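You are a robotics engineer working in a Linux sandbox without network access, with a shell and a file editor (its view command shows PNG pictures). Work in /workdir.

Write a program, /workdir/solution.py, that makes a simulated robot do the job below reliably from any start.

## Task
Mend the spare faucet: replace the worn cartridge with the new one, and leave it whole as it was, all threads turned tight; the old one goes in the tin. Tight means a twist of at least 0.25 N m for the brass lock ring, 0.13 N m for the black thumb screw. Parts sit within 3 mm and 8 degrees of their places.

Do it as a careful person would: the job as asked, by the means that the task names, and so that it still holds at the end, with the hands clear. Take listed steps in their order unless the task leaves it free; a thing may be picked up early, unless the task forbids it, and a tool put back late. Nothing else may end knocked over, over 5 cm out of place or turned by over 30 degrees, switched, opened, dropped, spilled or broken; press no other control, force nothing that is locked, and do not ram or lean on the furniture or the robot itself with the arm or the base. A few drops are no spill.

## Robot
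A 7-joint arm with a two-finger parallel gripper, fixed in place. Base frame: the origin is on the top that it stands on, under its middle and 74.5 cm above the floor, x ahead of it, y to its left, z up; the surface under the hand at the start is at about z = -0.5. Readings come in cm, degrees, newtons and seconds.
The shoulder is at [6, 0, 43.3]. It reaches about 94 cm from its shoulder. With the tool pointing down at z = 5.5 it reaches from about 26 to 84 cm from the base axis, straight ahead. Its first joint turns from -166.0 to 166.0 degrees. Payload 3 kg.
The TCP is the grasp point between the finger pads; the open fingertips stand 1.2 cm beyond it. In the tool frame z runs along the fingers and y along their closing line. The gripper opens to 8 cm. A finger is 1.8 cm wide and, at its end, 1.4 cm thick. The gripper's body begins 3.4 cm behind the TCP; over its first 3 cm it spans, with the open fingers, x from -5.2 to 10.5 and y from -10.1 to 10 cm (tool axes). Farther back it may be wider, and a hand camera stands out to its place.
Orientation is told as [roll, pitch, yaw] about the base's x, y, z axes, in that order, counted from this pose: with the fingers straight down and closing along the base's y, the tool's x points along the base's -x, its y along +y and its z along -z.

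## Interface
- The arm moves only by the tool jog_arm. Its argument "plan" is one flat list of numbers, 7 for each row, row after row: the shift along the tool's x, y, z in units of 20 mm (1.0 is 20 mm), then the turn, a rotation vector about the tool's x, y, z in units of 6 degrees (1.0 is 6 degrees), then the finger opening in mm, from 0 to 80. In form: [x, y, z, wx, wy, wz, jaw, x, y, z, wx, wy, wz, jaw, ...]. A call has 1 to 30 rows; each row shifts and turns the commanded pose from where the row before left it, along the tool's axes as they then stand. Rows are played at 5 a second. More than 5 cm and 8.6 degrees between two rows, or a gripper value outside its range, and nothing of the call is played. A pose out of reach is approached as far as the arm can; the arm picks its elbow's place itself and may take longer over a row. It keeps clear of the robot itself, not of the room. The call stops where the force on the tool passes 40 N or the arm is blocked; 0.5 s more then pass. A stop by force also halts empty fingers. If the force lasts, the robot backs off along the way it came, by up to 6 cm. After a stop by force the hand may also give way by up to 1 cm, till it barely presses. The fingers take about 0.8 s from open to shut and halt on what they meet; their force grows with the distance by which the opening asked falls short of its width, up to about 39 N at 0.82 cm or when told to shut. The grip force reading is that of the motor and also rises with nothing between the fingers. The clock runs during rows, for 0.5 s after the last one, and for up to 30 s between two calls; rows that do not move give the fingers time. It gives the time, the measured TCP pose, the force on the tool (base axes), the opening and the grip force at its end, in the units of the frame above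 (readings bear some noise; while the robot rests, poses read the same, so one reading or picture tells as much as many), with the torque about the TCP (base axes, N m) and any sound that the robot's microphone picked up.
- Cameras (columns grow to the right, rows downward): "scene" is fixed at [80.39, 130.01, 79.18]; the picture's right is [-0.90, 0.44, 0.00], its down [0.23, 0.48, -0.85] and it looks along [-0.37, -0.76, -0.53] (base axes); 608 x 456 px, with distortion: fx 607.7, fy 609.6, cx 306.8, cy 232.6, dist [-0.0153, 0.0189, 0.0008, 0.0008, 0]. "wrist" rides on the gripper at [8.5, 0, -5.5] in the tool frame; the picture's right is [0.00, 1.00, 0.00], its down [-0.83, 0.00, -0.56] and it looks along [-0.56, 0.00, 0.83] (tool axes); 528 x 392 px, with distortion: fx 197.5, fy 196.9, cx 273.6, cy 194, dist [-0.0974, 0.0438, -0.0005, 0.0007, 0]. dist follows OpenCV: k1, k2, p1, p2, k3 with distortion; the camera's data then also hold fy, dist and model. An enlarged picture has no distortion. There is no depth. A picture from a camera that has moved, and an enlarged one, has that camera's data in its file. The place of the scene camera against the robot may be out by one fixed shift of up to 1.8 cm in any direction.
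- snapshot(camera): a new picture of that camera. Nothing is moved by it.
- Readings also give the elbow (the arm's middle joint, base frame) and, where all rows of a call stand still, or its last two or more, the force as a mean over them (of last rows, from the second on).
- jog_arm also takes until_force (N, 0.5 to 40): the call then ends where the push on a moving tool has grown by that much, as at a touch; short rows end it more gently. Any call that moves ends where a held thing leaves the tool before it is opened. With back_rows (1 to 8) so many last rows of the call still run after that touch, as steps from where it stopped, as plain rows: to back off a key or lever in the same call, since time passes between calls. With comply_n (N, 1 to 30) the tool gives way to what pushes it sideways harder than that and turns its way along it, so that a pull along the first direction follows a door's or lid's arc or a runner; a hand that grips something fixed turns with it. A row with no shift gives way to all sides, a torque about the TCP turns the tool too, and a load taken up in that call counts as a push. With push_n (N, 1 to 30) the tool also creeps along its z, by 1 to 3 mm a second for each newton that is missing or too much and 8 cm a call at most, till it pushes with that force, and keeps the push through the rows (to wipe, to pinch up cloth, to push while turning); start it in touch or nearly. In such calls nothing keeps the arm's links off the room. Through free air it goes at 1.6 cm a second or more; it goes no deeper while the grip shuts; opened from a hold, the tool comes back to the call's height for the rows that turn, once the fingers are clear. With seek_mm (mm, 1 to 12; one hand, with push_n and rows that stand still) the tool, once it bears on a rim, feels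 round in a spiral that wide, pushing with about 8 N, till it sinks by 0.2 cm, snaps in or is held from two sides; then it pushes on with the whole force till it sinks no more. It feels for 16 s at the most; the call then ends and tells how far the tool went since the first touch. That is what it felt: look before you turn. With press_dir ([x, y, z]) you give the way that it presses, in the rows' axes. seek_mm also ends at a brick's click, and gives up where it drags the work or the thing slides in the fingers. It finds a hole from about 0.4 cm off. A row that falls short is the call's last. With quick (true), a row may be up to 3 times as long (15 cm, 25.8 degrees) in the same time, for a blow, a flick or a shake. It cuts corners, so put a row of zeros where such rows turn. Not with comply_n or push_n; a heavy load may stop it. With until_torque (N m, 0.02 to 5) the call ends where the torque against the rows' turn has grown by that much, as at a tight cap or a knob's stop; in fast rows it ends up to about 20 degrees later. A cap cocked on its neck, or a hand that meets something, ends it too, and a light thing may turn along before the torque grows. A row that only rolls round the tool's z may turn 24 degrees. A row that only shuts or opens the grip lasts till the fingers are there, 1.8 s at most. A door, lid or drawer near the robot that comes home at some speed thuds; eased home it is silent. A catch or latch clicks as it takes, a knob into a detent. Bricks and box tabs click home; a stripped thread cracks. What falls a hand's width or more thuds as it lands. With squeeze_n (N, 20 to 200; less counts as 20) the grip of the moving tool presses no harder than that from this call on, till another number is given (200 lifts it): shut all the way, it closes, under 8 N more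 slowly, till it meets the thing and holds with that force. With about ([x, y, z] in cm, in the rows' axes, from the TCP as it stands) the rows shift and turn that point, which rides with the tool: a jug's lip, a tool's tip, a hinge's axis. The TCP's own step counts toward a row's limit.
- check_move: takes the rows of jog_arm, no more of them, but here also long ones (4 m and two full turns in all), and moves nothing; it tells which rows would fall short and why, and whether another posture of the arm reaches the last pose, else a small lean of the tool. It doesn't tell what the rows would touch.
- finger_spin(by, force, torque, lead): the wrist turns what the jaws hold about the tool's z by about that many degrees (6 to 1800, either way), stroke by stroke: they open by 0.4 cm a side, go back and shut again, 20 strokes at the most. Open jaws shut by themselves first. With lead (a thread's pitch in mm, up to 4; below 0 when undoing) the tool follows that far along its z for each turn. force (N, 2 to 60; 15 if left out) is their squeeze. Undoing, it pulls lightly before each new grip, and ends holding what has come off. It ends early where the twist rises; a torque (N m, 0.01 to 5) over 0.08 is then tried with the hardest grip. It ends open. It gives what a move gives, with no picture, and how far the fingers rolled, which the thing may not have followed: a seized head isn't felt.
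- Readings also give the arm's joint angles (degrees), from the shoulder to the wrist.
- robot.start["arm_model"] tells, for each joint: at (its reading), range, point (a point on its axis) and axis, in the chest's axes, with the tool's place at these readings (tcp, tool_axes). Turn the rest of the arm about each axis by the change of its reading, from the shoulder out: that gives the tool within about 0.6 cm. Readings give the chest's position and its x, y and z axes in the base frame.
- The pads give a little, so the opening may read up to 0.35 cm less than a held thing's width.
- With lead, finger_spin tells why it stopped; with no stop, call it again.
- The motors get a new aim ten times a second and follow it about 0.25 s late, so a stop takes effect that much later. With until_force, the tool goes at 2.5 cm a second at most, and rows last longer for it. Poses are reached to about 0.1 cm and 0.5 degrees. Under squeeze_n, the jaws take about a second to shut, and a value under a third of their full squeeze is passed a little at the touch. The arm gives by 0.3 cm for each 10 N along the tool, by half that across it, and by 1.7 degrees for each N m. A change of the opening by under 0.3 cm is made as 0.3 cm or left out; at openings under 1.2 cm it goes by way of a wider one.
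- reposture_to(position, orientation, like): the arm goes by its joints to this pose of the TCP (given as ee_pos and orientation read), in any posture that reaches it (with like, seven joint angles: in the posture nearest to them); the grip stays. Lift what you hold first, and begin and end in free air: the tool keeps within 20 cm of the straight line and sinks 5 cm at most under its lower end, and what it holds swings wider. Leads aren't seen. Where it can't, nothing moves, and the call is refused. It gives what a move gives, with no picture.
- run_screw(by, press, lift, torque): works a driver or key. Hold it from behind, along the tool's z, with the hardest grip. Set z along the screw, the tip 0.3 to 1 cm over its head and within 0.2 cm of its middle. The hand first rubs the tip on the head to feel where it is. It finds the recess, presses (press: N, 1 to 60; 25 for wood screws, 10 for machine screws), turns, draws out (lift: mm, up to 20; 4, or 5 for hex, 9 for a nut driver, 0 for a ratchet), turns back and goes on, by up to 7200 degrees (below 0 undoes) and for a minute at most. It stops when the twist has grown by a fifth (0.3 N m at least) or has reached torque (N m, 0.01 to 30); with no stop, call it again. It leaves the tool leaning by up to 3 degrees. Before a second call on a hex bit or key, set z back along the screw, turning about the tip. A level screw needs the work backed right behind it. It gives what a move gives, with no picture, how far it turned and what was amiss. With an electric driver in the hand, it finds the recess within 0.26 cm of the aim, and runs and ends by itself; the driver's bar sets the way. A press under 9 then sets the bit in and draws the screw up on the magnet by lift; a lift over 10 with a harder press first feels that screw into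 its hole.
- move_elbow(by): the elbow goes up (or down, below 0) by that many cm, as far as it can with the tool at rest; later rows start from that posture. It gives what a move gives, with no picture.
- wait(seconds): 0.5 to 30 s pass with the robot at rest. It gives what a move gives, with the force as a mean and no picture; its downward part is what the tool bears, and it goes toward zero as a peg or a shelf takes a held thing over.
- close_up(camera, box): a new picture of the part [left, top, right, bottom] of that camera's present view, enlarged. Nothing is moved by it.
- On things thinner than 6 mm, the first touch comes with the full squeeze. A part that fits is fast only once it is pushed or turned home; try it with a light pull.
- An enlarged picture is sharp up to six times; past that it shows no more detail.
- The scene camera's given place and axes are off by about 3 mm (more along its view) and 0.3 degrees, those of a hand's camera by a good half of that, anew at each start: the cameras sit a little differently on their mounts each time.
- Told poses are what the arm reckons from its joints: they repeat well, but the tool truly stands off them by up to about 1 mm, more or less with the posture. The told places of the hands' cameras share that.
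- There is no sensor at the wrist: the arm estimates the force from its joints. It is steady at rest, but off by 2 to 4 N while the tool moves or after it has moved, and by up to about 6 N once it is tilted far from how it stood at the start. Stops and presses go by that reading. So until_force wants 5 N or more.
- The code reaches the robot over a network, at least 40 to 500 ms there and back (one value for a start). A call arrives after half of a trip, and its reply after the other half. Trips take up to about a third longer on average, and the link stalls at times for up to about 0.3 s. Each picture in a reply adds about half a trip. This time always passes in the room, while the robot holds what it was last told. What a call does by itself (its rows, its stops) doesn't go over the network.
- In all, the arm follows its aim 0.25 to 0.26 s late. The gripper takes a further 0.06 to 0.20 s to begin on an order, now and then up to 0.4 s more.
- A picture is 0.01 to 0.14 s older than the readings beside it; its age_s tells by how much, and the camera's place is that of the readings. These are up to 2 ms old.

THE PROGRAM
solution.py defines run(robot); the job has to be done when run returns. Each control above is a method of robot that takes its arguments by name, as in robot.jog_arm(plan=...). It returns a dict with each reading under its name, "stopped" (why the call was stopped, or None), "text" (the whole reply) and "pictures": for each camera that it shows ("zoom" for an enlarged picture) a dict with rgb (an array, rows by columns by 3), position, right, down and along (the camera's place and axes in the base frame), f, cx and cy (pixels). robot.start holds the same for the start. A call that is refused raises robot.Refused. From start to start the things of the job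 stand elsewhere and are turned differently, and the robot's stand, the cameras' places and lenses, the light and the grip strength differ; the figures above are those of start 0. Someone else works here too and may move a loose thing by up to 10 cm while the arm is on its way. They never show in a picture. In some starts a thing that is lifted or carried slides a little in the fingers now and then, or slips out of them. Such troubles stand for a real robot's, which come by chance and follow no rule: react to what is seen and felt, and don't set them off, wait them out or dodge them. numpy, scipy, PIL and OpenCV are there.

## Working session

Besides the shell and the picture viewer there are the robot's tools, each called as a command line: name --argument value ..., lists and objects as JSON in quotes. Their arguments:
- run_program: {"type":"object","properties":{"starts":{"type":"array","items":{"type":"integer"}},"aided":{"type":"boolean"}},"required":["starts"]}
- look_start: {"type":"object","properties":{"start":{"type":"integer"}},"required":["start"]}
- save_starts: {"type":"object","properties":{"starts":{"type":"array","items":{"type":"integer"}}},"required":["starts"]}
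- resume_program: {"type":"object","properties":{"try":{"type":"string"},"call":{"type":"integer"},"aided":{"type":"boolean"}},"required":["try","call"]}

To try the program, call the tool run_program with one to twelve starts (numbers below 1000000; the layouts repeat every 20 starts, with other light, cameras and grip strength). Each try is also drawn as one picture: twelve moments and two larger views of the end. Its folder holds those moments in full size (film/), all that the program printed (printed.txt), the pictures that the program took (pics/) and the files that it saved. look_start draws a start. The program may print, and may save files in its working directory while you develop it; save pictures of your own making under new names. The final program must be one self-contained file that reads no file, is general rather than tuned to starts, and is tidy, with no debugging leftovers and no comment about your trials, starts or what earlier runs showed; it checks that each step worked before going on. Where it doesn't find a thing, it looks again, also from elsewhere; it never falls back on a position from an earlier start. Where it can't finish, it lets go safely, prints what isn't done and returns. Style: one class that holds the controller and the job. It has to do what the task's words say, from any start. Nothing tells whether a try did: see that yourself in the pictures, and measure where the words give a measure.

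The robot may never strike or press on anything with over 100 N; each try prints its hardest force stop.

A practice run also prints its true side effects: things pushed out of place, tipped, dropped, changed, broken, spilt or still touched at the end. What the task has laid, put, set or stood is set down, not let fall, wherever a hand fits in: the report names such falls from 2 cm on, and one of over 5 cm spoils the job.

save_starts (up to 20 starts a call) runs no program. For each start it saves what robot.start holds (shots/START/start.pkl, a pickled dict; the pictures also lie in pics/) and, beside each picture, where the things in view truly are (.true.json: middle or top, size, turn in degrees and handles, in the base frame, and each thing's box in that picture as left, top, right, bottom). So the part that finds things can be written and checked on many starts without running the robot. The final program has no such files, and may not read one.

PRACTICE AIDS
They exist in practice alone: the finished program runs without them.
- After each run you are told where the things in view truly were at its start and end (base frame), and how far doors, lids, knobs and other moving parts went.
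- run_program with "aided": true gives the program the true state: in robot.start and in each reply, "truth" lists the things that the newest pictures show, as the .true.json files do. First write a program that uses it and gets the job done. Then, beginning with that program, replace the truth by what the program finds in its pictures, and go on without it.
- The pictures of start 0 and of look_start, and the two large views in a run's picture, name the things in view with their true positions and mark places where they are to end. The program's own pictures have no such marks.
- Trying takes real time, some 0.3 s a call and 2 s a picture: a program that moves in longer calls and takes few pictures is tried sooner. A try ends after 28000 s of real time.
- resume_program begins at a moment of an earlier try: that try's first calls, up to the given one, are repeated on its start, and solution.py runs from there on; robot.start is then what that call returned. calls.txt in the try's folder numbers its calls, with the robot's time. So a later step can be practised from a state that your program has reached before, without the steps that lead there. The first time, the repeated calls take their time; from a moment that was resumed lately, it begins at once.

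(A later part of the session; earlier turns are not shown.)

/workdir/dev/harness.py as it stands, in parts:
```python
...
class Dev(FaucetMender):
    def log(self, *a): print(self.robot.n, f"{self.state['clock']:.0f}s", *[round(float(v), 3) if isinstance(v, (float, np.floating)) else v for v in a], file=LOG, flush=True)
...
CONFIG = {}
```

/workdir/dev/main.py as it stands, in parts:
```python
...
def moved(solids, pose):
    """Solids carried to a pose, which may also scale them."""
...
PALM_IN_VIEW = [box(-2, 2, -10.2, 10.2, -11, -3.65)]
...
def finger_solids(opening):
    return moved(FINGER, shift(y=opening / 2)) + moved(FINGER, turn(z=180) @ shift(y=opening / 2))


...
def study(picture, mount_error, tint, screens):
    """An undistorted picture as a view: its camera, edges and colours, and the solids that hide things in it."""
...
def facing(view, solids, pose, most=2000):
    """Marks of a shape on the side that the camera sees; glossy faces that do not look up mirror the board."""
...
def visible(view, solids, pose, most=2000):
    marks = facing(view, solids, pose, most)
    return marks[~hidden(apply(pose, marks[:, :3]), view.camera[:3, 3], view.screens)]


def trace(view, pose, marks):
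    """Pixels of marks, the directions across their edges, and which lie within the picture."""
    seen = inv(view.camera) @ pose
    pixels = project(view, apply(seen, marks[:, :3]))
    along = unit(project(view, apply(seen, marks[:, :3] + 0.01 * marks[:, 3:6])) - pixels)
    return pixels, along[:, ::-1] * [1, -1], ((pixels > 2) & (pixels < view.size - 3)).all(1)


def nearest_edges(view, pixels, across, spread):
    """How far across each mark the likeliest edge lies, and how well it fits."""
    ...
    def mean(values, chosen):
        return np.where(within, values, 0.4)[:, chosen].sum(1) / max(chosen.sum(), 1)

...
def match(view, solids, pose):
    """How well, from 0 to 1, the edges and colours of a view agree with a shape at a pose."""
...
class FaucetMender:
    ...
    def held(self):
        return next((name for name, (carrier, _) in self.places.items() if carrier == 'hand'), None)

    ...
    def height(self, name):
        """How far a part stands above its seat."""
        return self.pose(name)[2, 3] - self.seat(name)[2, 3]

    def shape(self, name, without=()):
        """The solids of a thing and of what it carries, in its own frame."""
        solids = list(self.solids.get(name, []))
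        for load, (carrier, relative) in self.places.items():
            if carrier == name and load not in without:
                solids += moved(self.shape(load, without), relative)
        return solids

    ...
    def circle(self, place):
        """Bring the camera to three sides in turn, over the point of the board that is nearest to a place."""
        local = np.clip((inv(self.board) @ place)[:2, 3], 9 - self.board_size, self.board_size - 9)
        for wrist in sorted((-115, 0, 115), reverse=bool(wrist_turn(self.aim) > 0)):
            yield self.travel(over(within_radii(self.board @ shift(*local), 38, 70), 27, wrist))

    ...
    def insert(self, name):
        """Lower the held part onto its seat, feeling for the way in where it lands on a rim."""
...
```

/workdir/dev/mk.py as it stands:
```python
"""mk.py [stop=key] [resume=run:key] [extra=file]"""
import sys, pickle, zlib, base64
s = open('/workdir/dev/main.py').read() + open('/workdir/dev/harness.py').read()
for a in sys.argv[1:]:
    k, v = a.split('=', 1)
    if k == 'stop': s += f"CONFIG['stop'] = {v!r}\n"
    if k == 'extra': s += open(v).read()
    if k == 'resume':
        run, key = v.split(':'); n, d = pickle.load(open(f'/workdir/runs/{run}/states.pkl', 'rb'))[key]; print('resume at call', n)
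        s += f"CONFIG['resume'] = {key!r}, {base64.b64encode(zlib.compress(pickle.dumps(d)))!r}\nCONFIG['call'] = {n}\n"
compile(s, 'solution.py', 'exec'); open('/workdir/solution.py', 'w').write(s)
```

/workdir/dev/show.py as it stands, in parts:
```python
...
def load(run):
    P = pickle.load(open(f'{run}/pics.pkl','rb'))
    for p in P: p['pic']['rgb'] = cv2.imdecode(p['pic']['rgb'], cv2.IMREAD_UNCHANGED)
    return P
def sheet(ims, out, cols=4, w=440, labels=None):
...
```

run_program --starts '[84,85,86,87,88,89,90,91,92,93,94,95]' --aided true

```text
start 84: the program ran to its end; ended at 983 s after 603 calls; force stops 0; side effects: none; picture: runs/051_start84/film.png
truly, at the start (base frame, cm): new cartridge middle [32.4, 30.0, 4.1], turned -84.0 degrees; tap lever middle [42.3, 45.1, 13.4], turned -128.0 degrees; chrome dome middle [44.8, 43.1, 10.7], turned -128.0 degrees; black thumb screw middle [44.8, 43.1, 14.1], turned -108.0 degrees; scrap top [50.3, 64.8, 1.1], turned -128.0 degrees; spare faucet middle [42.4, 45.0, 5.6], turned -128.0 degrees; tap leaflet middle [64.8, 29.3, 13.9], turned -129.0 degrees; tap parts board middle [40.7, 46.3, 0.3], turned -128.0 degrees
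truly, at the end (base frame, cm): tap lever middle [42.5, 44.8, 13.5], turned -127.0 degrees; chrome dome middle [45.0, 42.8, 10.7], turned -128.0 degrees; black thumb screw middle [45.0, 42.8, 14.0], turned -119.0 degrees; worn cartridge middle [48.6, 62.9, 4.6], turned -83.0 degrees; scrap top [50.3, 64.8, 1.1], turned -128.0 degrees; spare faucet middle [42.6, 44.7, 5.6], turned -128.0 degrees; tap parts board middle [40.6, 46.4, 0.3], turned -128.0 degrees; tap leaflet middle [64.8, 29.3, 13.9], turned -129.0 degrees; tin middle [50.3, 64.8, 2.0], turned -128.0 degrees
The faucet is mended.

start 85: the program ran to its end; ended at 1214 s after 745 calls; force stops 0; side effects: none; picture: runs/051_start85/film.png
truly, at the start (base frame, cm): new cartridge middle [28.8, 1.2, 3.9], turned -175.0 degrees; tap lever middle [51.8, 4.6, 13.8], turned -176.0 degrees; chrome dome middle [52.0, 1.2, 10.9], turned -176.0 degrees; black thumb screw middle [52.0, 1.2, 14.5], turned 177.0 degrees; scrap top [71.6, 11.8, 0.6], turned -176.0 degrees; spare faucet middle [51.8, 4.5, 5.4], turned -176.0 degrees; tap parts board middle [51.6, 6.6, -0.2], turned -176.0 degrees
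truly, at the end (base frame, cm): tap lever middle [51.9, 4.6, 13.9], turned -175.0 degrees; chrome dome middle [52.1, 1.3, 10.9], turned -174.0 degrees; black thumb screw middle [52.1, 1.3, 14.4], turned -174.0 degrees; worn cartridge middle [71.4, 11.8, 4.3], turned -135.0 degrees; scrap top [71.7, 11.8, 0.6], turned -176.0 degrees; spare faucet middle [51.8, 4.5, 5.4], turned -176.0 degrees; tap parts board middle [51.7, 6.7, -0.2], turned -176.0 degrees; tap leaflet middle [55.1, -26.1, 13.3], turned -165.0 degrees; tin middle [71.7, 11.8, 1.5], turned -176.0 degrees
The faucet is mended.

start 86: the program ran to its end; ended at 1959 s after 967 calls; force stops 1, the hardest at 40 N; side effects: none; picture: runs/051_start86/film.png
truly, at the start (base frame, cm): new cartridge middle [30.3, 30.7, 3.3], turned 91.0 degrees; tap lever middle [35.4, 40.3, 12.5], turned -125.0 degrees; chrome dome middle [38.0, 38.4, 9.8], turned -125.0 degrees; black thumb screw middle [38.0, 38.4, 13.2], turned 169.0 degrees; scrap top [42.5, 60.8, 0.3], turned -125.0 degrees; tap leaflet middle [57.7, 21.1, 11.8], turned -127.0 degrees; spare faucet middle [35.6, 40.2, 4.7], turned -125.0 degrees
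truly, at the end (base frame, cm): tap lever middle [35.4, 40.1, 12.6], turned -122.0 degrees; chrome dome middle [38.0, 38.4, 9.8], turned 175.0 degrees; black thumb screw middle [38.0, 38.4, 13.1], turned -159.0 degrees; worn cartridge middle [42.4, 60.8, 3.7], turned -81.0 degrees; scrap top [42.5, 60.8, 0.3], turned -125.0 degrees; spare faucet middle [35.6, 40.1, 4.7], turned -127.0 degrees; tap parts board middle [33.7, 41.5, -0.5], turned -125.0 degrees; tap leaflet middle [57.7, 21.1, 11.8], turned -127.0 degrees; tin middle [42.5, 60.8, 1.2], turned -125.0 degrees
The faucet is mended.

start 87: the program ran to its end; ended at 1407 s after 738 calls; force stops 1, the hardest at 40 N; side effects: none; picture: runs/051_start87/film.png
truly, at the start (base frame, cm): new cartridge middle [42.2, 12.8, 4.3], turned 106.0 degrees; tap lever middle [50.6, 25.5, 13.9], turned -143.0 degrees; chrome dome middle [52.6, 22.9, 11.1], turned -143.0 degrees; black thumb screw middle [52.6, 22.9, 14.6], turned 8.0 degrees; scrap top [63.1, 42.0, 1.2], turned -143.0 degrees; spare faucet middle [50.7, 25.4, 5.8], turned -143.0 degrees; tap parts board middle [49.4, 27.1, 0.3], turned -143.0 degrees
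truly, at the end (base frame, cm): tap lever middle [50.7, 25.3, 14.0], turned -144.0 degrees; chrome dome middle [52.6, 22.7, 11.1], turned -28.0 degrees; black thumb screw middle [52.6, 22.7, 14.5], turned 17.0 degrees; worn cartridge middle [63.0, 41.7, 4.7], turned -98.0 degrees; scrap top [63.2, 42.0, 1.2], turned -143.0 degrees; spare faucet middle [50.8, 25.2, 5.8], turned -145.0 degrees; tap parts board middle [49.5, 27.1, 0.3], turned -143.0 degrees; tap leaflet middle [67.6, 2.3, 13.1], turned -155.0 degrees; tin middle [63.2, 42.0, 2.0], turned -143.0 degrees
The faucet is mended.

start 88: the program ran to its end; ended at 1306 s after 875 calls; force stops 0; side effects: none; picture: runs/051_start88/film.png
truly, at the start (base frame, cm): new cartridge middle [33.9, 27.0, 4.3], turned 116.0 degrees; tap lever middle [48.2, 40.5, 14.2], turned -139.0 degrees; chrome dome middle [50.4, 38.0, 11.2], turned -139.0 degrees; black thumb screw middle [50.4, 38.0, 14.7], turned -139.0 degrees; scrap top [59.7, 58.5, 1.1], turned -139.0 degrees; spare faucet middle [48.3, 40.4, 5.8], turned -139.0 degrees; tap parts board middle [46.9, 42.1, 0.2], turned -139.0 degrees; tap leaflet middle [65.3, 21.0, 12.9], turned -139.0 degrees; tin middle [59.7, 58.5, 2.1], turned -139.0 degrees
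truly, at the end (base frame, cm): tap lever middle [48.3, 40.6, 14.2], turned -140.0 degrees; chrome dome middle [50.5, 38.0, 11.2], turned -159.0 degrees; black thumb screw middle [50.5, 38.0, 14.7], turned -55.0 degrees; worn cartridge middle [58.3, 57.3, 4.7], turned -93.0 degrees; scrap top [59.7, 58.5, 1.1], turned -139.0 degrees; spare faucet middle [48.4, 40.4, 5.8], turned -139.0 degrees; tap parts board middle [46.9, 42.1, 0.2], turned -139.0 degrees; tap leaflet middle [65.3, 21.0, 12.9], turned -139.0 degrees; tin middle [59.7, 58.5, 2.1], turned -139.0 degrees
The faucet is mended.

start 89: the program ran to its end; ended at 1215 s after 829 calls; force stops 1, the hardest at 69 N; side effects: none; picture: runs/051_start89/film.png
truly, at the start (base frame, cm): new cartridge middle [28.6, -1.7, 3.9], turned 163.0 degrees; tap lever middle [46.3, 8.6, 13.2], turned -169.0 degrees; chrome dome middle [46.8, 5.5, 10.3], turned -169.0 degrees; black thumb screw middle [46.8, 5.5, 13.7], turned -169.0 degrees; scrap top [65.0, 17.8, 0.8], turned -169.0 degrees; spare faucet middle [46.3, 8.4, 5.3], turned -169.0 degrees; tap parts board middle [45.9, 10.5, 0.0], turned -169.0 degrees
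truly, at the end (base frame, cm): tap lever middle [45.7, 7.6, 13.2], turned -166.0 degrees; chrome dome middle [46.4, 4.5, 10.3], turned -170.0 degrees; black thumb screw middle [46.4, 4.5, 13.7], turned -92.0 degrees; worn cartridge middle [64.7, 17.9, 4.2], turned -125.0 degrees; scrap top [65.0, 17.9, 0.8], turned -169.0 degrees; spare faucet middle [45.9, 7.5, 5.3], turned -170.0 degrees; tap parts board middle [45.9, 10.5, 0.0], turned -169.0 degrees; tap leaflet middle [47.9, -19.5, 13.0], turned -172.0 degrees; tin middle [65.0, 17.9, 1.7], turned -169.0 degrees
The faucet is mended.

start 90: the program ran to its end; ended at 1185 s after 682 calls; force stops 0; side effects: none; picture: runs/051_start90/film.png
truly, at the start (base frame, cm): new cartridge middle [11.0, 34.8, 3.6], turned -148.0 degrees; tap lever middle [8.9, 48.4, 13.5], turned -102.0 degrees; chrome dome middle [12.3, 47.7, 10.6], turned -102.0 degrees; black thumb screw middle [12.3, 47.7, 14.2], turned -110.0 degrees; scrap top [7.5, 70.6, 0.4], turned -102.0 degrees; tap leaflet middle [32.7, 36.3, 12.5], turned -104.0 degrees
truly, at the end (base frame, cm): tap lever middle [8.9, 48.2, 13.6], turned -98.0 degrees; chrome dome middle [12.3, 47.7, 10.6], turned -43.0 degrees; black thumb screw middle [12.3, 47.7, 14.2], turned -45.0 degrees; worn cartridge middle [7.4, 70.9, 4.0], turned -147.0 degrees; scrap top [7.5, 70.6, 0.4], turned -102.0 degrees; spare faucet middle [9.1, 48.4, 5.1], turned -102.0 degrees; tap parts board middle [6.9, 48.9, -0.5], turned -102.0 degrees; tap leaflet middle [32.7, 36.3, 12.5], turned -104.0 degrees; tin middle [7.5, 70.6, 1.3], turned -102.0 degrees
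The faucet is mended.

start 91: the program ran to its end; ended at 1078 s after 709 calls; force stops 0; side effects: none; picture: runs/051_start91/film.png
truly, at the start (base frame, cm): new cartridge middle [43.1, 17.2, 3.7], turned 125.0 degrees; tap lever middle [47.4, 28.9, 13.3], turned -142.0 degrees; chrome dome middle [49.4, 26.3, 10.5], turned -142.0 degrees; black thumb screw middle [49.4, 26.3, 14.0], turned -85.0 degrees; scrap top [59.9, 45.7, 0.5], turned -142.0 degrees
truly, at the end (base frame, cm): tap lever middle [47.5, 28.9, 13.4], turned -145.0 degrees; chrome dome middle [49.4, 26.2, 10.5], turned -142.0 degrees; black thumb screw middle [49.4, 26.2, 13.9], turned -103.0 degrees; worn cartridge middle [59.7, 45.5, 4.1], turned -98.0 degrees; scrap top [59.9, 45.7, 0.5], turned -142.0 degrees; spare faucet middle [47.6, 28.7, 5.2], turned -144.0 degrees; tap parts board middle [46.2, 30.5, -0.3], turned -142.0 degrees; tin middle [59.9, 45.7, 1.4], turned -142.0 degrees; tap leaflet middle [68.0, 4.6, 12.8], turned -140.0 degrees
The faucet is mended.

start 92: the program ran to its end; ended at 1125 s after 662 calls; force stops 0; side effects: none; picture: runs/051_start92/film.png
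truly, at the start (base frame, cm): new cartridge middle [17.0, 26.5, 3.7], turned -163.0 degrees; tap lever middle [16.2, 44.2, 13.0], turned -101.0 degrees; chrome dome middle [19.4, 43.6, 10.2], turned -101.0 degrees; black thumb screw middle [19.4, 43.6, 13.7], turned -38.0 degrees; scrap top [14.3, 65.0, 0.6], turned -101.0 degrees; tap leaflet middle [40.1, 34.8, 12.4], turned -97.0 degrees; spare faucet middle [16.4, 44.2, 5.1], turned -101.0 degrees; tap parts board middle [14.2, 44.6, -0.2], turned -101.0 degrees
truly, at the end (base frame, cm): tap lever middle [16.2, 44.2, 13.1], turned -98.0 degrees; chrome dome middle [19.4, 43.7, 10.2], turned -101.0 degrees; black thumb screw middle [19.4, 43.7, 13.6], turned -75.0 degrees; worn cartridge middle [14.2, 64.8, 4.1], turned -56.0 degrees; scrap top [14.3, 65.0, 0.6], turned -101.0 degrees; spare faucet middle [16.4, 44.3, 5.1], turned -101.0 degrees; tap parts board middle [14.2, 44.7, -0.2], turned -101.0 degrees; tap leaflet middle [40.1, 34.8, 12.4], turned -97.0 degrees; tin middle [14.3, 65.0, 1.5], turned -101.0 degrees
The faucet is mended.

start 93: the program ran to its end; ended at 1166 s after 746 calls; force stops 0; side effects: none; picture: runs/051_start93/film.png
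truly, at the start (base frame, cm): new cartridge middle [32.0, 13.5, 3.9], turned -140.0 degrees; tap lever middle [42.6, 27.4, 13.3], turned -142.0 degrees; chrome dome middle [44.6, 24.9, 10.5], turned -142.0 degrees; black thumb screw middle [44.6, 24.9, 14.0], turned -70.0 degrees; scrap top [55.6, 45.0, 0.8], turned -142.0 degrees; spare faucet middle [42.7, 27.3, 5.3], turned -142.0 degrees; tap parts board middle [41.3, 29.1, -0.1], turned -142.0 degrees; tap leaflet middle [53.3, 1.8, 13.4], turned -137.0 degrees; tin middle [55.6, 45.0, 1.8], turned -142.0 degrees
truly, at the end (base frame, cm): tap lever middle [42.6, 27.3, 13.4], turned -139.0 degrees; chrome dome middle [44.7, 24.8, 10.5], turned -136.0 degrees; black thumb screw middle [44.7, 24.8, 13.9], turned -124.0 degrees; worn cartridge middle [55.9, 45.2, 4.3], turned -98.0 degrees; scrap top [55.7, 45.0, 0.8], turned -142.0 degrees; spare faucet middle [42.9, 27.3, 5.3], turned -143.0 degrees; tap parts board middle [41.4, 29.1, -0.1], turned -142.0 degrees; tap leaflet middle [53.3, 1.8, 13.4], turned -137.0 degrees; tin middle [55.7, 45.0, 1.8], turned -142.0 degrees
The faucet is mended.

start 94: the program ran to its end; ended at 1089 s after 642 calls; force stops 0; side effects: none; picture: runs/051_start94/film.png
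truly, at the start (base frame, cm): new cartridge middle [46.0, 16.6, 3.7], turned -3.0 degrees; tap lever middle [54.0, 21.9, 13.1], turned -145.0 degrees; chrome dome middle [55.9, 19.3, 10.3], turned -145.0 degrees; black thumb screw middle [55.9, 19.3, 13.8], turned 174.0 degrees; scrap top [68.2, 39.0, 0.6], turned -145.0 degrees; tap leaflet middle [69.1, -2.4, 13.7], turned -154.0 degrees; spare faucet middle [54.1, 21.8, 5.2], turned -145.0 degrees; tap parts board middle [52.9, 23.5, -0.2], turned -145.0 degrees
truly, at the end (base frame, cm): tap lever middle [53.9, 21.8, 13.2], turned -143.0 degrees; chrome dome middle [55.8, 19.2, 10.3], turned -71.0 degrees; black thumb screw middle [55.8, 19.2, 13.7], turned 20.0 degrees; worn cartridge middle [68.3, 38.9, 4.1], turned -101.0 degrees; scrap top [68.2, 39.0, 0.6], turned -145.0 degrees; spare faucet middle [54.1, 21.7, 5.2], turned -146.0 degrees; tap parts board middle [52.9, 23.5, -0.2], turned -145.0 degrees; tap leaflet middle [69.1, -2.4, 13.7], turned -154.0 degrees; tin middle [68.2, 39.0, 1.5], turned -145.0 degrees
The faucet is mended.

start 95: the program ran to its end; ended at 1245 s after 833 calls; force stops 0; side effects: none; picture: runs/051_start95/film.png
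truly, at the start (base frame, cm): new cartridge middle [53.3, 7.5, 4.0], turned 175.0 degrees; tap lever middle [56.4, 21.3, 13.3], turned -148.0 degrees; chrome dome middle [58.1, 18.6, 10.5], turned -148.0 degrees; black thumb screw middle [58.1, 18.6, 13.8], turned -148.0 degrees; scrap top [70.9, 37.4, 1.0], turned -148.0 degrees; spare faucet middle [56.5, 21.2, 5.4], turned -148.0 degrees; tap parts board middle [55.3, 23.0, 0.2], turned -148.0 degrees; tin middle [70.9, 37.4, 1.9], turned -148.0 degrees
truly, at the end (base frame, cm): tap lever middle [56.4, 21.2, 13.3], turned -148.0 degrees; chrome dome middle [58.0, 18.5, 10.5], turned -150.0 degrees; black thumb screw middle [58.0, 18.5, 13.8], turned -99.0 degrees; worn cartridge middle [70.8, 37.1, 4.4], turned -105.0 degrees; scrap top [70.9, 37.4, 1.0], turned -148.0 degrees; spare faucet middle [56.5, 21.0, 5.4], turned -149.0 degrees; tap parts board middle [55.3, 23.0, 0.2], turned -148.0 degrees; tap leaflet middle [68.0, -4.6, 12.9], turned -153.0 degrees; tin middle [70.9, 37.4, 1.9], turned -148.0 degrees
The faucet is mended.
```

```bash
cd /workdir && for s in 84 85 86 87 88 89 90 91 92 93 94 95; do echo "== $s"; grep -E "SETBACK|MOVED|END|MISS|POSTURE|crack|thud" runs/051_start$s/log.txt | sed "s/'//g" | cut -c1-260; done
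```

```text
== 84
603 983s END {new: (0.02, 0), ring: (-0.02, 0), dome: (-0.03, 0), lever: (-0.01, 0), screw: (-0.02, 0)} lever yaw 1.0 new yaw -1.0 worn [-1.7 -1.9  3.5] faucet 0.0
== 85
326 593s !! MOVED ring [66.7  0.6  1.1] [74.9 -0.5  1.1] 0 tool [66.75  0.5   5.24]
326 593s MISS #52 ring room 0.035 err [-7.3   0.07  0.06] tilt 0.0/0  0.6s
745 1214s END {new: (0.11, 0), ring: (-0.02, 0), dome: (-0.02, 0), lever: (0.0, 0), screw: (-0.05, 0)} lever yaw 1.0 new yaw -1.0 worn [-0.3  0.   3.7] faucet 0.0
== 86
259 540s heard thud
259 548s !! SETBACK a part slipped out of the fingers [remove, park, set_down, approach, approach, travel, play] [53.2, 17.5, 11.6, 147.0, -13.3, 16.0, 23.8]
336 698s !! SETBACK a part slipped out of the fingers [fit, insert, reach, approach, approach, travel, play] [30.5, 11.9, 17.4, 156.5, -16.4, 12.6, -29.1]
337 698s !! MOVED new [25.3 29.8  1.8] [25.1 30.7  1.5] 90 tool [30.22 30.62 16.18]
462 961s MISS #77 ring room 0.294 err [ 0.19  0.04 -0.07] tilt 0.0/0  0.4s
480 1002s MISS #81 ring room 0.327 err [ 0.15  0.01 -0.07] tilt 0.0/0  0.5s
501 1048s MISS #85 ring room 0.297 err [ 0.15  0.07 -0.07] tilt 0.0/0  0.5s
522 1094s MISS #89 ring room 0.289 err [ 0.17  0.06 -0.07] tilt 0.0/0  0.5s
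543 1141s MISS #93 ring room 0.29 err [ 0.16  0.04 -0.07] tilt 0.0/0  0.5s
558 1165s !! SETBACK the ring part cannot be made out from nearby [fasten, fit, take, pick, pick, reach] [29.2, 1.2, 34.2, 144.8, -1.4, 34.2, 71.2]
567 1190s MISS #97 ring room 0.311 err [ 0.16  0.04 -0.07] tilt 0.0/0  0.5s
588 1237s MISS #101 ring room 0.291 err [ 0.17  0.05 -0.07] tilt 0.0/0  0.5s
616 1294s MISS #106 ring hand 0.307 err [ 0.14 -0.05 -0.16] tilt 1.2/0 chg [-0.03 -0.02  0.08] [0.  1.2 0. ] 0.6s
724 1491s !! MOVED dome [31.1 54.4  1.3] [29.8 47.2  1.3] 0 tool [30.91 54.22 15.89]
725 1496s MISS #112 dome room 0.022 err [ 2.06  8.24 -0.07] tilt 0.0/0  0.7s
967 1958s END {new: (0.09, 0), ring: (-0.01, 0), dome: (-0.02, 0), lever: (0.03, 0), screw: (-0.07, 0)} lever yaw 5.0 new yaw 0.0 worn [0.  0.  3.4] faucet -2.0
== 87
738 1407s END {new: (0.04, 0), ring: (-0.09, 0), dome: (0.01, 0), lever: (-0.06, 0), screw: (-0.09, 0)} lever yaw 1.0 new yaw 0.0 worn [-0.2 -0.3  3.5] faucet -2.0
== 88
347 599s !! MOVED ring [46.  54.   1.6] [54.  49.3  1.6] 0 tool [45.97 54.   18.92]
348 605s MISS #55 ring room 0.022 err [-7.86  5.81  0.03] tilt 0.0/0  0.7s
875 1306s END {new: (-0.02, 0), ring: (-0.12, 0), dome: (-0.01, 0), lever: (-0.06, 0), screw: (-0.11, 0)} lever yaw -1.0 new yaw -1.0 worn [-1.5 -1.2  3.6] faucet 0.0
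== 89
233 413s !! MOVED ring [46.7  5.4 10.3] [46.7  5.3 16.2] 5 tool [46.68  5.46 10.88]
233 413s !! MOVED worn [46.7  5.4 10. ] [46.7  5.3 16. ] 5 tool [46.68  5.46 10.88]
233 413s !! MOVED faucet [46.1  8.2  5.4] [46.   7.9 11.2] 5 tool [46.68  5.46 10.88]
234 417s !! MOVED ring [46.7  5.3 16.2] [46.7  5.4 10.6] 5 tool [46.74  5.38 16.87]
234 417s !! MOVED worn [46.7  5.3 16. ] [46.7  5.3 10.4] 5 tool [46.74  5.38 16.87]
234 417s !! MOVED faucet [46.   7.9 11.2] [46.   8.   5.6] 5 tool [46.74  5.38 16.87]
236 422s !! MOVED ring [46.8  5.4 10.6] [46.5  4.6 10.1] 0 tool [46.75  5.41 11.34]
236 422s !! MOVED dome [46.8  5.4 10.9] [46.5  4.6 10.3] 0 tool [46.75  5.41 11.34]
236 422s !! MOVED worn [46.8  5.4 10.4] [46.5  4.6  9.8] 0 tool [46.75  5.41 11.34]
237 424s !! SETBACK the dome part does not come off [remove, take, pick, pick] [-1.2, 13.9, 7.2, 153.0, -7.8, 13.4, -36.1]
829 1215s END {new: (0.08, 0), ring: (0.07, 0), dome: (0.06, 0), lever: (0.01, 0), screw: (0.01, 0)} lever yaw 4.0 new yaw -1.0 worn [-0.3  0.1  3.4] faucet -1.0
== 90
682 1185s END {new: (0.12, 0), ring: (-0.01, 0), dome: (-0.0, 0), lever: (0.02, 0), screw: (-0.03, 0)} lever yaw 4.0 new yaw 0.0 worn [-0.1  0.3  3.6] faucet 
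== 91
709 1078s END {new: (0.08, 0), ring: (-0.07, 0), dome: (0.03, 0), lever: (0.04, 0), screw: (-0.1, 0)} lever yaw -1.0 new yaw 0.0 worn [-0.2 -0.2  3.6] faucet 
== 92
662 1125s END {new: (0.06, 0), ring: (-0.0, 0), dome: (-0.01, 0), lever: (-0.02, 0), screw: (-0.13, 0)} lever yaw 3.0 new yaw -1.0 worn [-0.1 -0.2  3.5] faucet 0.0
== 93
746 1166s END {new: (0.02, 0), ring: (-0.07, 0), dome: (-0.07, 0), lever: (-0.01, 0), screw: (-0.12, 0)} lever yaw 4.0 new yaw 0.0 worn [0.1 0.2 3.5] faucet -1.0
== 94
642 1089s END {new: (0.04, 0), ring: (-0.03, 0), dome: (-0.03, 0), lever: (0.04, 0), screw: (-0.07, 0)} lever yaw 3.0 new yaw -1.0 worn [ 0.1 -0.1  3.5] faucet -1.0
== 95
833 1245s END {new: (0.07, 0), ring: (-0.04, 0), dome: (0.05, 0), lever: (-0.01, 0), screw: (-0.01, 0)} lever yaw 1.0 new yaw -1.0 worn [-0.1 -0.3  3.4] faucet -1.0
```

```bash
cd /workdir && awk '$1>=222 && $1<=275' runs/051_start89/log.txt | sed "s/'//g" | cut -c1-200; echo; for s in 86 87 89; do grep -n -B2 -A1 -E "STOP" runs/051_start$s/log.txt | grep -B2 -A1 -vE "torque grew|stroke|twist|^--" | grep -B2 -A1 -E "STOP" | grep -B2 -A1 -E "force|blocked" | cut -c1-200; done; grep -h "lifted dome" runs/0[345]*/log.txt | awk '{print $NF}' | tr -d ']' | sort -n | head -5
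```

```text
223 396s see #36 lever room 0.612 err [-0.01 -0.06 -0.16] tilt 0.0/0 yaw -0.8  1.0s
223 396s ==== remove dome elbow [-12.  11.   6.]
227 403s approach 468 wrist -3 lean 0 gap [0.86] at [-5.14 -0.03] r 41 0.4s
228 403s see #37 faucet room 0.568 err [-0.07 -0.06 -0.13] tilt 0.0/0 yaw -0.4  1.9s
231 409s heard pop
231 410s grip dome 5.163 34.0 [-0.06  0.02 -0.02] [0.7, -0.6, 1.1] -170.0 F-170 L-44/0 N-27
232 410s heard snap
233 413s !! MOVED ring [46.7  5.4 10.3] [46.7  5.3 16.2] 5 tool [46.68  5.46 10.88]
233 413s !! MOVED worn [46.7  5.4 10. ] [46.7  5.3 16. ] 5 tool [46.68  5.46 10.88]
233 413s !! MOVED faucet [46.1  8.2  5.4] [46.   7.9 11.2] 5 tool [46.68  5.46 10.88]
234 417s !! MOVED ring [46.7  5.3 16.2] [46.7  5.4 10.6] 5 tool [46.74  5.38 16.87]
234 417s !! MOVED worn [46.7  5.3 16. ] [46.7  5.3 10.4] 5 tool [46.74  5.38 16.87]
234 417s !! MOVED faucet [46.   7.9 11.2] [46.   8.   5.6] 5 tool [46.74  5.38 16.87]
234 422s release dome faucet dz 0.63 [-1.4, -0.9, -17.5] tilt 5 F-169 L-45/0 N-28
236 422s !! MOVED ring [46.8  5.4 10.6] [46.5  4.6 10.1] 0 tool [46.75  5.41 11.34]
236 422s !! MOVED dome [46.8  5.4 10.9] [46.5  4.6 10.3] 0 tool [46.75  5.41 11.34]
236 422s !! MOVED worn [46.8  5.4 10.4] [46.5  4.6  9.8] 0 tool [46.75  5.41 11.34]
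237 424s !! SETBACK the dome part does not come off [remove, take, pick, pick] [-1.2, 13.9, 7.2, 153.0, -7.8, 13.4, -36.1]
243 432s approach 468 wrist -3 lean 0 gap [0.86] at [-5.22 -0.01] r 41 0.3s
244 432s see #38 faucet room 0.619 err [-0.09 -0.11 -0.13] tilt 0.0/0 yaw -0.6  2.1s
247 437s approach 468 wrist -10 lean 0 gap [0.86] at [-5.98  0.46] r 41 0.3s
248 437s see #39 faucet room 0.616 err [-0.07 -0.11 -0.13] tilt 0.0/0 yaw -0.6  2.3s
251 444s grip dome 5.132 34.3 [-0.05  0.04  0.05] [0.4, -0.8, 1.0] -168.0 F-168 L-46/0 N-29
252 444s heard pop
254 450s see #40 dome hand 0.428 err [-0.09  0.03 -0.2 ] tilt 0.2/0 chg [-0.06  0.01  0.12] [-0.  -0.2  0. ] 0.9s
254 450s   lifted dome 468 [-0.1, -0.3, -0.1]
258 462s approach 744 wrist -74 lean 0 gap [1.63] at [ 8.42 -8.22] r 51 0.9s
259 462s see #42 dome hand 0.476 err [-0.06  0.02 -0.16] tilt 0.9/0 chg [ 0.04  0.02 -0.03] [ 0.  -0.7 -0. ] 0.8s
262 467s release dome room dz -0.153 [-1.5, -0.3, 1.2] tilt 0 F-169 L-45/0 N-28
266 470s see #43 dome room 0.578 err [-0.09  0.01 -0.08] tilt 0.0/0  0.8s
266 470s ==== remove ring elbow [-1.  9.  9.]
271 476s see #44 faucet room 0.562 err [-0.1  -0.   -0.14] tilt 0.0/0 yaw -0.1  1.6s
275 484s   stroke ring 4.461 34.3 [0.05 0.01 0.02] [-0.9, -0.3, -0.2] 21.0 F-169 L-45/0 N-28

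130-443 921s   steer True h 3.546 off [ 0.02 -0.04] [0.3, -0.4, 0.3] tilt 1
131-444 923s   steer False h 2.666 off [ 0.02 -0.01] [0.7, 0.2, 0.8] tilt 1
132:445 923s STOP stopped in row 23: the force on the tool passed its limit at 40 N (the  -0.01 -3.1
133-445 929s release new faucet dz -0.163 [0.2, 1.1, 0.1] tilt 0 F-127 L91/0 N0
102-335 696s release new faucet dz -0.025 [3.6, 2.1, -0.9] tilt 0 F-145 L-44/0 N0
103-342 705s approach 4 wrist -36 lean 0 gap [1.49] at [-5.63  0.  ] r 52 0.1s
104:344 708s STOP stopped in row 15: the force on the tool passed its limit at 40 N (the  -0.25 1.5
105-345 713s PRESS new 0.035 0 F-145 L-44/0 N0
123-373 639s   steer True h 3.493 off [0.02 0.02] [0.1, -0.6, -0.7] tilt 1
124-374 640s   steer False h 2.713 off [ 0.02 -0.02] [-0.3, -0.6, 0.1] tilt 1
125:375 640s STOP stopped in row 24: the force on the tool passed its limit at 69 N (the  0.02 7.7
126-375 646s release new faucet dz -0.157 [-1.6, 1.0, 1.1] tilt 0 F-169 L-45/0 N-1
-4.3
-4.2
-3.7
-3.5
-3.0
```

```bash
cd /workdir && for f in runs/0[45]*/log.txt; do awk '/====/{k=$4" "$5} /heard/{print k, $4}' $f; done | sort | uniq -c; grep -h -B1 "release new faucet" runs/0[45]*/log.txt | grep steer | awk '{printf "%.1f\n",$6}' | sort -n | uniq -c | tr '\n' ';'; echo; grep -h "passed its limit at" runs/0[345]*/log.txt | grep -o "at [0-9]* N" | sort | uniq -c; grep -h "PRESS dome" runs/0[45]*/log.txt | awk '{printf "%.1f\n",$5}' | sort -n | uniq -c | tr '\n' ';'; grep -h "release dome faucet" runs/0[45]*/log.txt | awk '{printf "%.1f\n",$7}' | sort -n | uniq -c | tr '\n' ';'
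cat > dev/x8.py <<'E'
_rise = Dev.rise
def rise(self, by, speed=8.0, force=None):
    if force == 26 and self.held() == 'new':
        for i in range(int(-by / 0.1)):
            _rise(self, -0.1, 0.5); self.log('step', self.height('new'), (self.aim - self.tool)[2, 3], self.state['contact_force'], self.T['new']['c'][2])
        return True
    return _rise(self, by, speed, force)
Dev.rise = rise
CONFIG['stop'] = 'fasten ring'
E
python3 dev/mk.py resume=051_start89:"fit new" extra=dev/x8.py
```

```text
      1 discard worn thud
     37 fit dome snap
      1 fit new thud
      1 fit ring thud
      2 fit screw thud
      1 fit screw thud,
     83 remove dome pop
      1 remove dome snap
      4 remove lever thud
      1 remove ring thud
      4 2.3;      2 2.6;     16 2.7;     16 2.8;     12 2.9;      4 3.0;      2 3.1;
     13 at 40 N
      1 at 41 N
      1 at 55 N
      1 at 58 N
      1 at 69 N
     16 -0.0;     21 0.0;      2 -0.1;      4 -0.0;      8 0.0;     20 0.1;      3 0.2;      1 0.6;resume at call 351
```

resume_program --try "051_start89" --call 351 --aided true

```text
start 89: the program ran to its end; ended at 682 s after 71 calls; force stops 0; side effects: none; picture: runs/052_start89/film.png
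truly, at the start (base frame, cm): new cartridge middle [28.6, -1.7, 3.9], turned 163.0 degrees; tap lever middle [46.3, 8.6, 13.2], turned -169.0 degrees; chrome dome middle [46.8, 5.5, 10.3], turned -169.0 degrees; black thumb screw middle [46.8, 5.5, 13.7], turned -169.0 degrees; scrap top [65.0, 17.8, 0.8], turned -169.0 degrees; spare faucet middle [46.3, 8.4, 5.3], turned -169.0 degrees; tap parts board middle [45.9, 10.5, 0.0], turned -169.0 degrees
truly, at the end (base frame, cm): new cartridge middle [46.5, 4.5, 9.8], turned 100.0 degrees; tap lever middle [33.2, 15.0, 1.8], turned 146.0 degrees; brass lock ring middle [60.8, 7.6, 1.3], turned -134.0 degrees; chrome dome middle [52.5, 20.4, 1.8], turned 145.0 degrees; black thumb screw middle [31.5, 12.3, 2.3], turned 150.0 degrees; worn cartridge middle [64.7, 17.9, 4.2], turned -125.0 degrees; scrap top [65.1, 17.9, 0.8], turned -169.0 degrees; spare faucet middle [45.9, 7.5, 5.3], turned -169.0 degrees; tap parts board middle [45.9, 10.5, 0.0], turned -169.0 degrees; tap leaflet middle [47.9, -19.5, 13.0], turned -172.0 degrees; tin middle [65.1, 17.9, 1.7], turned -169.0 degrees
```

```bash
cd /workdir && grep -E "step|steer|PRESS|STOP|release" runs/052_start89/log.txt | cut -c1-110; grep -B1 -A1 -E "limit at (55|58)" runs/0[345]*/log.txt | cut -c1-170
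```

```text
371 636s   steer True h 4.817 off [-0.05  0.01] [-0.4, -0.5, 0.6] tilt 1
373 638s   steer True h 3.812 off [0.02 0.01] [-0.2, -2.1, -0.8] tilt 1
374 639s   steer True h 3.453 off [ 0.02 -0.01] [0.7, -1.5, -0.8] tilt 1
375 641s   steer False h 2.743 off [ 0.06 -0.  ] [-0.2, -1.6, 0.9] tilt 1
376 642s step 2.743 -0.1 [-1.0, -1.7, 3.6] 12.7
377 642s step 2.743 -0.2 [-1.3, -1.7, 5.9] 12.7
378 643s step 2.683 -0.24 [-1.2, -0.9, 7.0] 12.6
379 644s step 2.603 -0.26 [-2.0, -1.0, 7.6] 12.6
380 645s step 2.533 -0.29 [-2.1, -0.5, 8.1] 12.5
381 646s step 2.423 -0.28 [-1.9, -0.6, 7.6] 12.4
382 646s step 2.343 -0.3 [-1.6, -0.9, 7.9] 12.3
383 647s step 2.203 -0.26 [-0.9, -1.2, 6.5] 12.2
384 648s step 2.203 -0.36 [-2.2, -1.7, 9.0] 12.2
385 648s step 2.193 -0.45 [-2.9, -2.0, 11.5] 12.2
386 649s step 2.153 -0.51 [-1.8, 0.3, 12.2] 12.1
387 650s step 2.053 -0.51 [-3.6, -1.4, 11.8] 12.0
388 651s step 1.893 -0.45 [-3.9, -2.0, 12.2] 11.8
389 652s step 1.813 -0.47 [-2.9, -0.4, 12.3] 11.8
390 652s step 1.713 -0.47 [-3.3, -2.0, 12.2] 11.7
391 653s step 1.623 -0.48 [-2.1, -0.2, 12.1] 11.6
392 654s step 1.493 -0.45 [-2.7, 0.0, 13.3] 11.5
393 655s step 1.413 -0.47 [-3.8, -1.3, 13.3] 11.4
394 655s step 1.343 -0.5 [-3.7, 0.4, 14.1] 11.3
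395 656s step 1.223 -0.48 [-4.8, 0.7, 14.8] 11.2
396 657s step 1.142 -0.5 [-6.3, -0.8, 14.8] 11.1
397 658s step 1.002 -0.46 [-6.5, -0.8, 14.5] 11.0
398 658s step 0.883 -0.44 [-5.1, -1.3, 14.0] 10.8
399 659s step 0.783 -0.44 [-4.3, 0.5, 13.6] 10.8
400 660s step 0.682 -0.44 [-4.7, -1.5, 13.4] 10.7
401 661s step 0.633 -0.49 [-4.0, -0.7, 13.3] 10.6
402 661s step 0.473 -0.43 [-4.1, -1.8, 13.4] 10.4
403 662s step 0.382 -0.44 [-4.8, -2.3, 12.9] 10.4
404 663s step 0.333 -0.49 [-4.3, -0.3, 13.5] 10.3
405 664s step 0.192 -0.45 [-4.1, -0.8, 12.5] 10.1
406 664s step 0.173 -0.53 [-3.2, 0.1, 13.6] 10.1
407 665s step 0.162 -0.62 [-3.6, 0.2, 16.4] 10.1
408 666s step 0.102 -0.66 [-3.8, 0.0, 18.5] 10.1
409 667s step -0.117 -0.54 [-2.2, 1.3, 14.0] 9.8
410 667s step -0.128 -0.63 [-4.3, -0.6, 17.7] 9.8
411 668s step -0.127 -0.73 [-4.4, 1.3, 20.6] 9.8
412 669s step -0.137 -0.82 [-5.5, 1.4, 23.3] 9.8
412 669s release new faucet dz -0.137 [-5.5, 1.4, 23.3] tilt 0 F-169 L-45/0 N-1
422 682s PRESS new 0.009 0 F-169 L-45/0 N-1
runs/035_start42/log.txt-84 159s STOP stopped in row 2: the force on the tool passed its limit at 41 N (the   -0.11 13.1
runs/035_start42/log.txt:85 160s STOP stopped in row 3: the force on the tool passed its limit at 55 N (the   -0.1 12.7
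runs/035_start42/log.txt:86 161s STOP stopped in row 3: the force on the tool passed its limit at 58 N (the   -0.37 12.2
runs/035_start42/log.txt-90 171s elbow 30.0 16.8 [-0.25 -0.08 -0.08] 1.4
```

```bash
cd /workdir && cat dev/show.py dev/off.py dev/bench.py | head -120; for f in runs/0[45]*/log.txt; do grep -hE " (see|MISS) #[0-9]+ [a-z]+ (room|hand)" $f; done | awk '{k=$5" "$6; s=$7; if (s>0.2) {n[k]++; if (s<0.33) a[k]++; else if (s<0.38) b[k]++; else if (s<0.43) c[k]++}} END{for(k in n) print k, n[k], a[k]+0, b[k]+0, c[k]+0}' | sort
```

```text
import sys, pickle, cv2, numpy as np
def load(run):
    P = pickle.load(open(f'{run}/pics.pkl','rb'))
    for p in P: p['pic']['rgb'] = cv2.imdecode(p['pic']['rgb'], cv2.IMREAD_UNCHANGED)
    return P
def sheet(ims, out, cols=4, w=440, labels=None):
    T=[]
    for i,im in enumerate(ims):
        h=int(w*392/528); t=cv2.resize(im,(w,h),interpolation=cv2.INTER_AREA).copy()
        if labels: cv2.putText(t,str(labels[i]),(4,16),cv2.FONT_HERSHEY_SIMPLEX,0.5,(255,255,0),1,cv2.LINE_AA)
        T.append(t)
    while len(T)%cols: T.append(np.zeros_like(T[0]))
    M=np.vstack([np.hstack(T[i:i+cols]) for i in range(0,len(T),cols)])
    cv2.imwrite(out,M[...,::-1])
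if __name__=='__main__':
    P=load(sys.argv[1])
    if len(sys.argv)==2:
        for i,p in enumerate(P): print(i,p['tag'],p['camera'],p['pic']['rgb'].shape, round(p['pic']['f']))
    else:
        idx=eval(sys.argv[2]); sheet([P[i]['pic']['rgb'] for i in idx],'m1.png',int(sys.argv[3]) if len(sys.argv)>3 else 4,int(sys.argv[4]) if len(sys.argv)>4 else 440,[f"{i} {P[i]['tag']}" for i in idx])
def pick(items, cols=4, w=440):
    ims=[];lab=[]
    for run,tag,*k in items:
        P=[p for p in load('runs/'+run) if p['tag']==tag]
        if not P: continue
        p=P[k[0] if k else -1]; ims.append(p['pic']['rgb']); lab.append(run[4:]+' '+tag)
    sheet(ims,'m1.png',cols,w,lab)
import sys, pickle; sys.path.insert(0,'/workdir/dev')
from main import *
import main
np.set_printoptions(suppress=True, precision=2, linewidth=200)
class Fake:
    Refused=KeyError
    def check_move(self,plan): return {'text':''}
def job(run,key=None,snap=None):
    d=snap or pickle.load(open(f'/workdir/runs/{run}/states.pkl','rb'))[key][1]
    j=FaucetMender.__new__(FaucetMender); vars(j).update(d); j.furniture=STAND+j.furniture; j.solids=faucet_solids(j.scale)
    if d['tin']: j.solids['tin']=d['tin']
    j.tool=j.aim; j.state={'width':j.opening}; j.robot=Fake(); j.setbacks=0; j.dice=np.random.default_rng(0); return j
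import os; os.environ['OMP_NUM_THREADS']=os.environ['OPENBLAS_NUM_THREADS']='1'
import sys; sys.path.insert(0,'/workdir/dev')
from collect import *
from multiprocessing import Pool
import collections
C=pickle.load(open('/workdir/dev/cases.pkl','rb'))
if len(sys.argv)>1: C=[c for c in C if c['name'] in sys.argv[1:]]
def one(c):
    j,V=views_of(c); n=c['name']; s,p=locate_loose(V,n,j.solids[n],c['guesses'],c['scatter'])
    e=apply(p,np.array([CENTRE[n]])*j.scale)[0]-c['t']['c']
    low=(apply(inv(j.seat(n))@p,skin(j.solids[n][:1]))[:,2].min())
    return s,norm(e),tilt(p),c['t']['tilt'],low,p
if __name__=='__main__':
    R=Pool(2).map(one,C,1); D=collections.defaultdict(list); pickle.dump(R,open('/tmp/bench.pkl','wb'))
    for c,(s,e,t,tt,low,p) in zip(C,R):
        ok=e<0.8 and abs(t-tt)<8; perch='room' not in c['tag']
        D[c['name'],'perch' if perch else 'room',ok].append(f'{s:.2f}'+(f'({low:.1f})' if perch else f'[{tt}]' if tt and ok else ''))
        if c['true'] and not ok: print('FAIL',c['run'],c['i'],c['tag'],f'{s:.2f} {e:.1f} {t:.0f}/{tt}')
    for k in sorted(D): print(*k,' '.join(sorted(D[k])))
dome hand 290 5 1 29
dome room 119 0 1 1
faucet room 1395 87 10 2
lever hand 305 0 0 1
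lever room 136 0 0 2
new hand 304 7 3 6
new room 133 0 1 0
ring hand 274 1 1 0
ring room 120 7 1 0
screw hand 15 1 0 4
screw room 7 1 2 0
worn hand 269 0 0 2
worn room 161 0 1 0
```

```bash
cd /workdir && grep -E " (see|MISS) #[0-9]+ (dome|new|ring|screw|worn) (room|hand) 0\.(2|3[0-7])" runs/0[45]*/log.txt | sed 's/runs.//; s/.log.txt//' | cut -c1-125; cat > /tmp/t.py <<'E'
import sys; sys.path.insert(0,'/workdir/dev')
from show import *; from off import *
P=load('runs/051_start86'); ims=[];lab=[]
for i in (77,81,106):
    p=P[i]; j=job(None,snap=p['snap']); j.tool=p['tool']; n=p['name']
    hand = moved(PALM_IN_VIEW + finger_solids(p['width']) + j.shape('hand', [n]), j.tool)
    v=study(p['pic'],*p['args'],hand+j.shape('room',[n,'tin'])); s,pose=p['result']
    marks=visible(v,j.shape(n),pose); px,ac,w=trace(v,pose,marks); k=marks[:,12].astype(int); e=w&(k<=1); f=w&(k>1)
    wt=nearest_edges(v,px[e],ac[e],1.5)[1]; c,r=px[f].round().astype(int).T
    print(i,s,match(v,j.shape(n),pose),'edge',wt.mean(),'col',v.colours[k[f],r,c].mean(),'expo',len(marks)/len(facing(v,j.shape(n),pose)),p['args'][1])
    im=p['pic']['rgb'].copy(); ims.append(im.copy()); 
    for q,x in zip(px[e],wt): cv2.circle(im,tuple(q.round().astype(int)),2,(255-int(255*x),int(255*x),0),-1)
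    ims.append(im); lab+= [i,i]
sheet(ims[::2]+ims[1::2],'m1.png',3,440)
E
python3 /tmp/t.py
```

```text
041_start44:207 361s MISS #38 dome hand 0.252 err [13.54  0.56 14.48] tilt 20.7/0 chg [-0.05  0.02  0.08] [ 0.2  3.2 -0.1] 0.
041_start44:208 361s MISS #39 dome hand 0.277 err [14.11  0.29 14.43] tilt 18.7/0 chg [ 0.48  0.03 -0.23] [-0.1  5.2 -0. ] 0.
041_start47:518 990s MISS #71 dome hand 0.308 err [15.08 -0.22 13.87] tilt 21.2/41 chg [ 0.22  0.   -0.41] [-0.2  2.7  0. ] 0
041_start47:519 990s MISS #72 dome hand 0.324 err [15.28 -0.39 13.83] tilt 20.3/41 chg [ 0.45  0.04 -0.53] [-0.1  3.7 -0. ] 0
041_start49:616 1092s MISS #84 dome hand 0.236 err [ -6.11 -15.38  14.12] tilt 10.1/0 chg [-0.04 -0.    0.13] [ 0.2  3.4 -0. 
041_start51:259 477s see #46 dome hand 0.356 err [  0.9  -12.33  15.  ] tilt 14.8/0 chg [-0.07  0.01  0.01] [-0.3 -4.   0.1] 
041_start52:1175 1910s see #193 dome room 0.352 err [-0.01 -0.18  0.06] tilt 179.6/180  0.5s
041_start55:1865 2565s MISS #297 screw room 0.324 err [ 0.12 -0.07  0.15] tilt 96.4/90  0.5s
041_start55:2218 3099s MISS #374 screw hand 0.307 err [ 0.27 -0.27  0.18] tilt 104.9/89 chg [ 0.04 -0.   -0.01] [ 0.  -0.3  0
041_start55:3260 4659s see #603 screw room 0.337 err [0.02 0.02 0.13] tilt 94.7/90  0.5s
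042_start17:375 636s MISS #62 new hand 0.242 err [-0.07 -0.18  1.13] tilt 3.6/1 yaw 0.1 chg [ 0.13 -0.02  0.52] [ 0.2 -3.8 -0
042_start2:810 1514s see #153 worn room 0.363 err [0.33 0.08 0.05] tilt 0.0/0 yaw 19.3  0.6s
044_start12:746 1429s see #135 new hand 0.355 err [ 0.02  0.17 -0.11] tilt 90.1/90 yaw -0.2 chg [-0.08 -0.03  0.11] [0.2 0.7 
044_start18:548 1175s see #96 new room 0.36 err [-0.12 -0.06  0.32] tilt 125.3/125 yaw 4.0  0.7s
045_start9:840 1738s MISS #160 new hand 0.229 err [42.21 11.32  0.13] tilt 85.1/0 yaw -18.1 chg [-0.26 -0.   -0.24] [0.  5.1 
045_start9:841 1738s MISS #161 new hand 0.237 err [42.25 11.25  0.16] tilt 84.6/0 yaw -17.3 chg [-0.21  0.02 -0.3 ] [ 0.1  5.
047_start20:460 793s see #73 new hand 0.347 err [-0.02  0.    0.03] tilt 89.9/90 yaw -0.0 chg [ 0.05 -0.01  0.  ] [0.1 0.  0.
047_start20:525 904s MISS #84 new hand 0.236 err [-0.01  0.01  0.01] tilt 89.8/90 yaw -0.6 chg [ 0.08  0.01 -0.02] [-0.   0.7
047_start20:526 904s MISS #85 new hand 0.204 err [-0.17  0.06  0.36] tilt 82.1/90 yaw -0.0 chg [-0.32 -0.05 -0.52] [-0.1  8.4
047_start23:459 793s MISS #77 new hand 0.212 err [0.28 0.13 0.13] tilt 84.9/90 yaw -0.8 chg [-0.29  0.01 -0.24] [-0.1  5.9 -0
047_start23:460 793s MISS #78 new hand 0.213 err [0.62 0.44 0.06] tilt 85.0/90 yaw -1.8 chg [-0.72  0.07 -0.05] [-0.1  5.8  0
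049_start78:1145 1929s see #98 screw room 0.35 err [-0.07  0.02  0.04] tilt 91.6/90  0.5s
051_start86:392 819s see #66 new hand 0.354 err [ 0.17  0.   -0.03] tilt 90.0/90 yaw -0.0 chg [-0.07  0.02  0.05] [-0.   0.1 
051_start86:462 961s MISS #77 ring room 0.294 err [ 0.19  0.04 -0.07] tilt 0.0/0  0.4s
051_start86:480 1002s MISS #81 ring room 0.327 err [ 0.15  0.01 -0.07] tilt 0.0/0  0.5s
051_start86:501 1048s MISS #85 ring room 0.297 err [ 0.15  0.07 -0.07] tilt 0.0/0  0.5s
051_start86:522 1094s MISS #89 ring room 0.289 err [ 0.17  0.06 -0.07] tilt 0.0/0  0.5s
051_start86:543 1141s MISS #93 ring room 0.29 err [ 0.16  0.04 -0.07] tilt 0.0/0  0.5s
051_start86:567 1190s MISS #97 ring room 0.311 err [ 0.16  0.04 -0.07] tilt 0.0/0  0.5s
051_start86:588 1237s MISS #101 ring room 0.291 err [ 0.17  0.05 -0.07] tilt 0.0/0  0.5s
051_start86:610 1285s see #105 ring room 0.334 err [ 0.15  0.04 -0.07] tilt 0.0/0  0.5s
051_start86:616 1294s MISS #106 ring hand 0.307 err [ 0.14 -0.05 -0.16] tilt 1.2/0 chg [-0.03 -0.02  0.08] [0.  1.2 0. ] 0.6s
051_start86:617 1294s see #107 ring hand 0.339 err [ 0.01 -0.06 -0.23] tilt 0.3/0 chg [-0.15 -0.03  0.15] [-0.   0.3  0. ] 0.
77 0.29366187814564537 0.28841953450729196 edge 0.632804991492984 col 0.7333333333333333 expo 0.44285714285714284 [1.06 1.01 0.93]
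81 0.3269802565418559 0.3250275896553559 edge 0.6283328162351537 col 0.7647058823529411 expo 0.4857142857142857 [1.06 1.01 0.93]
106 0.3069149511522771 0.29049662200381304 edge 0.566931505395784 col 0.8125 expo 0.4642857142857143 [1.06 1.01 0.93]
```

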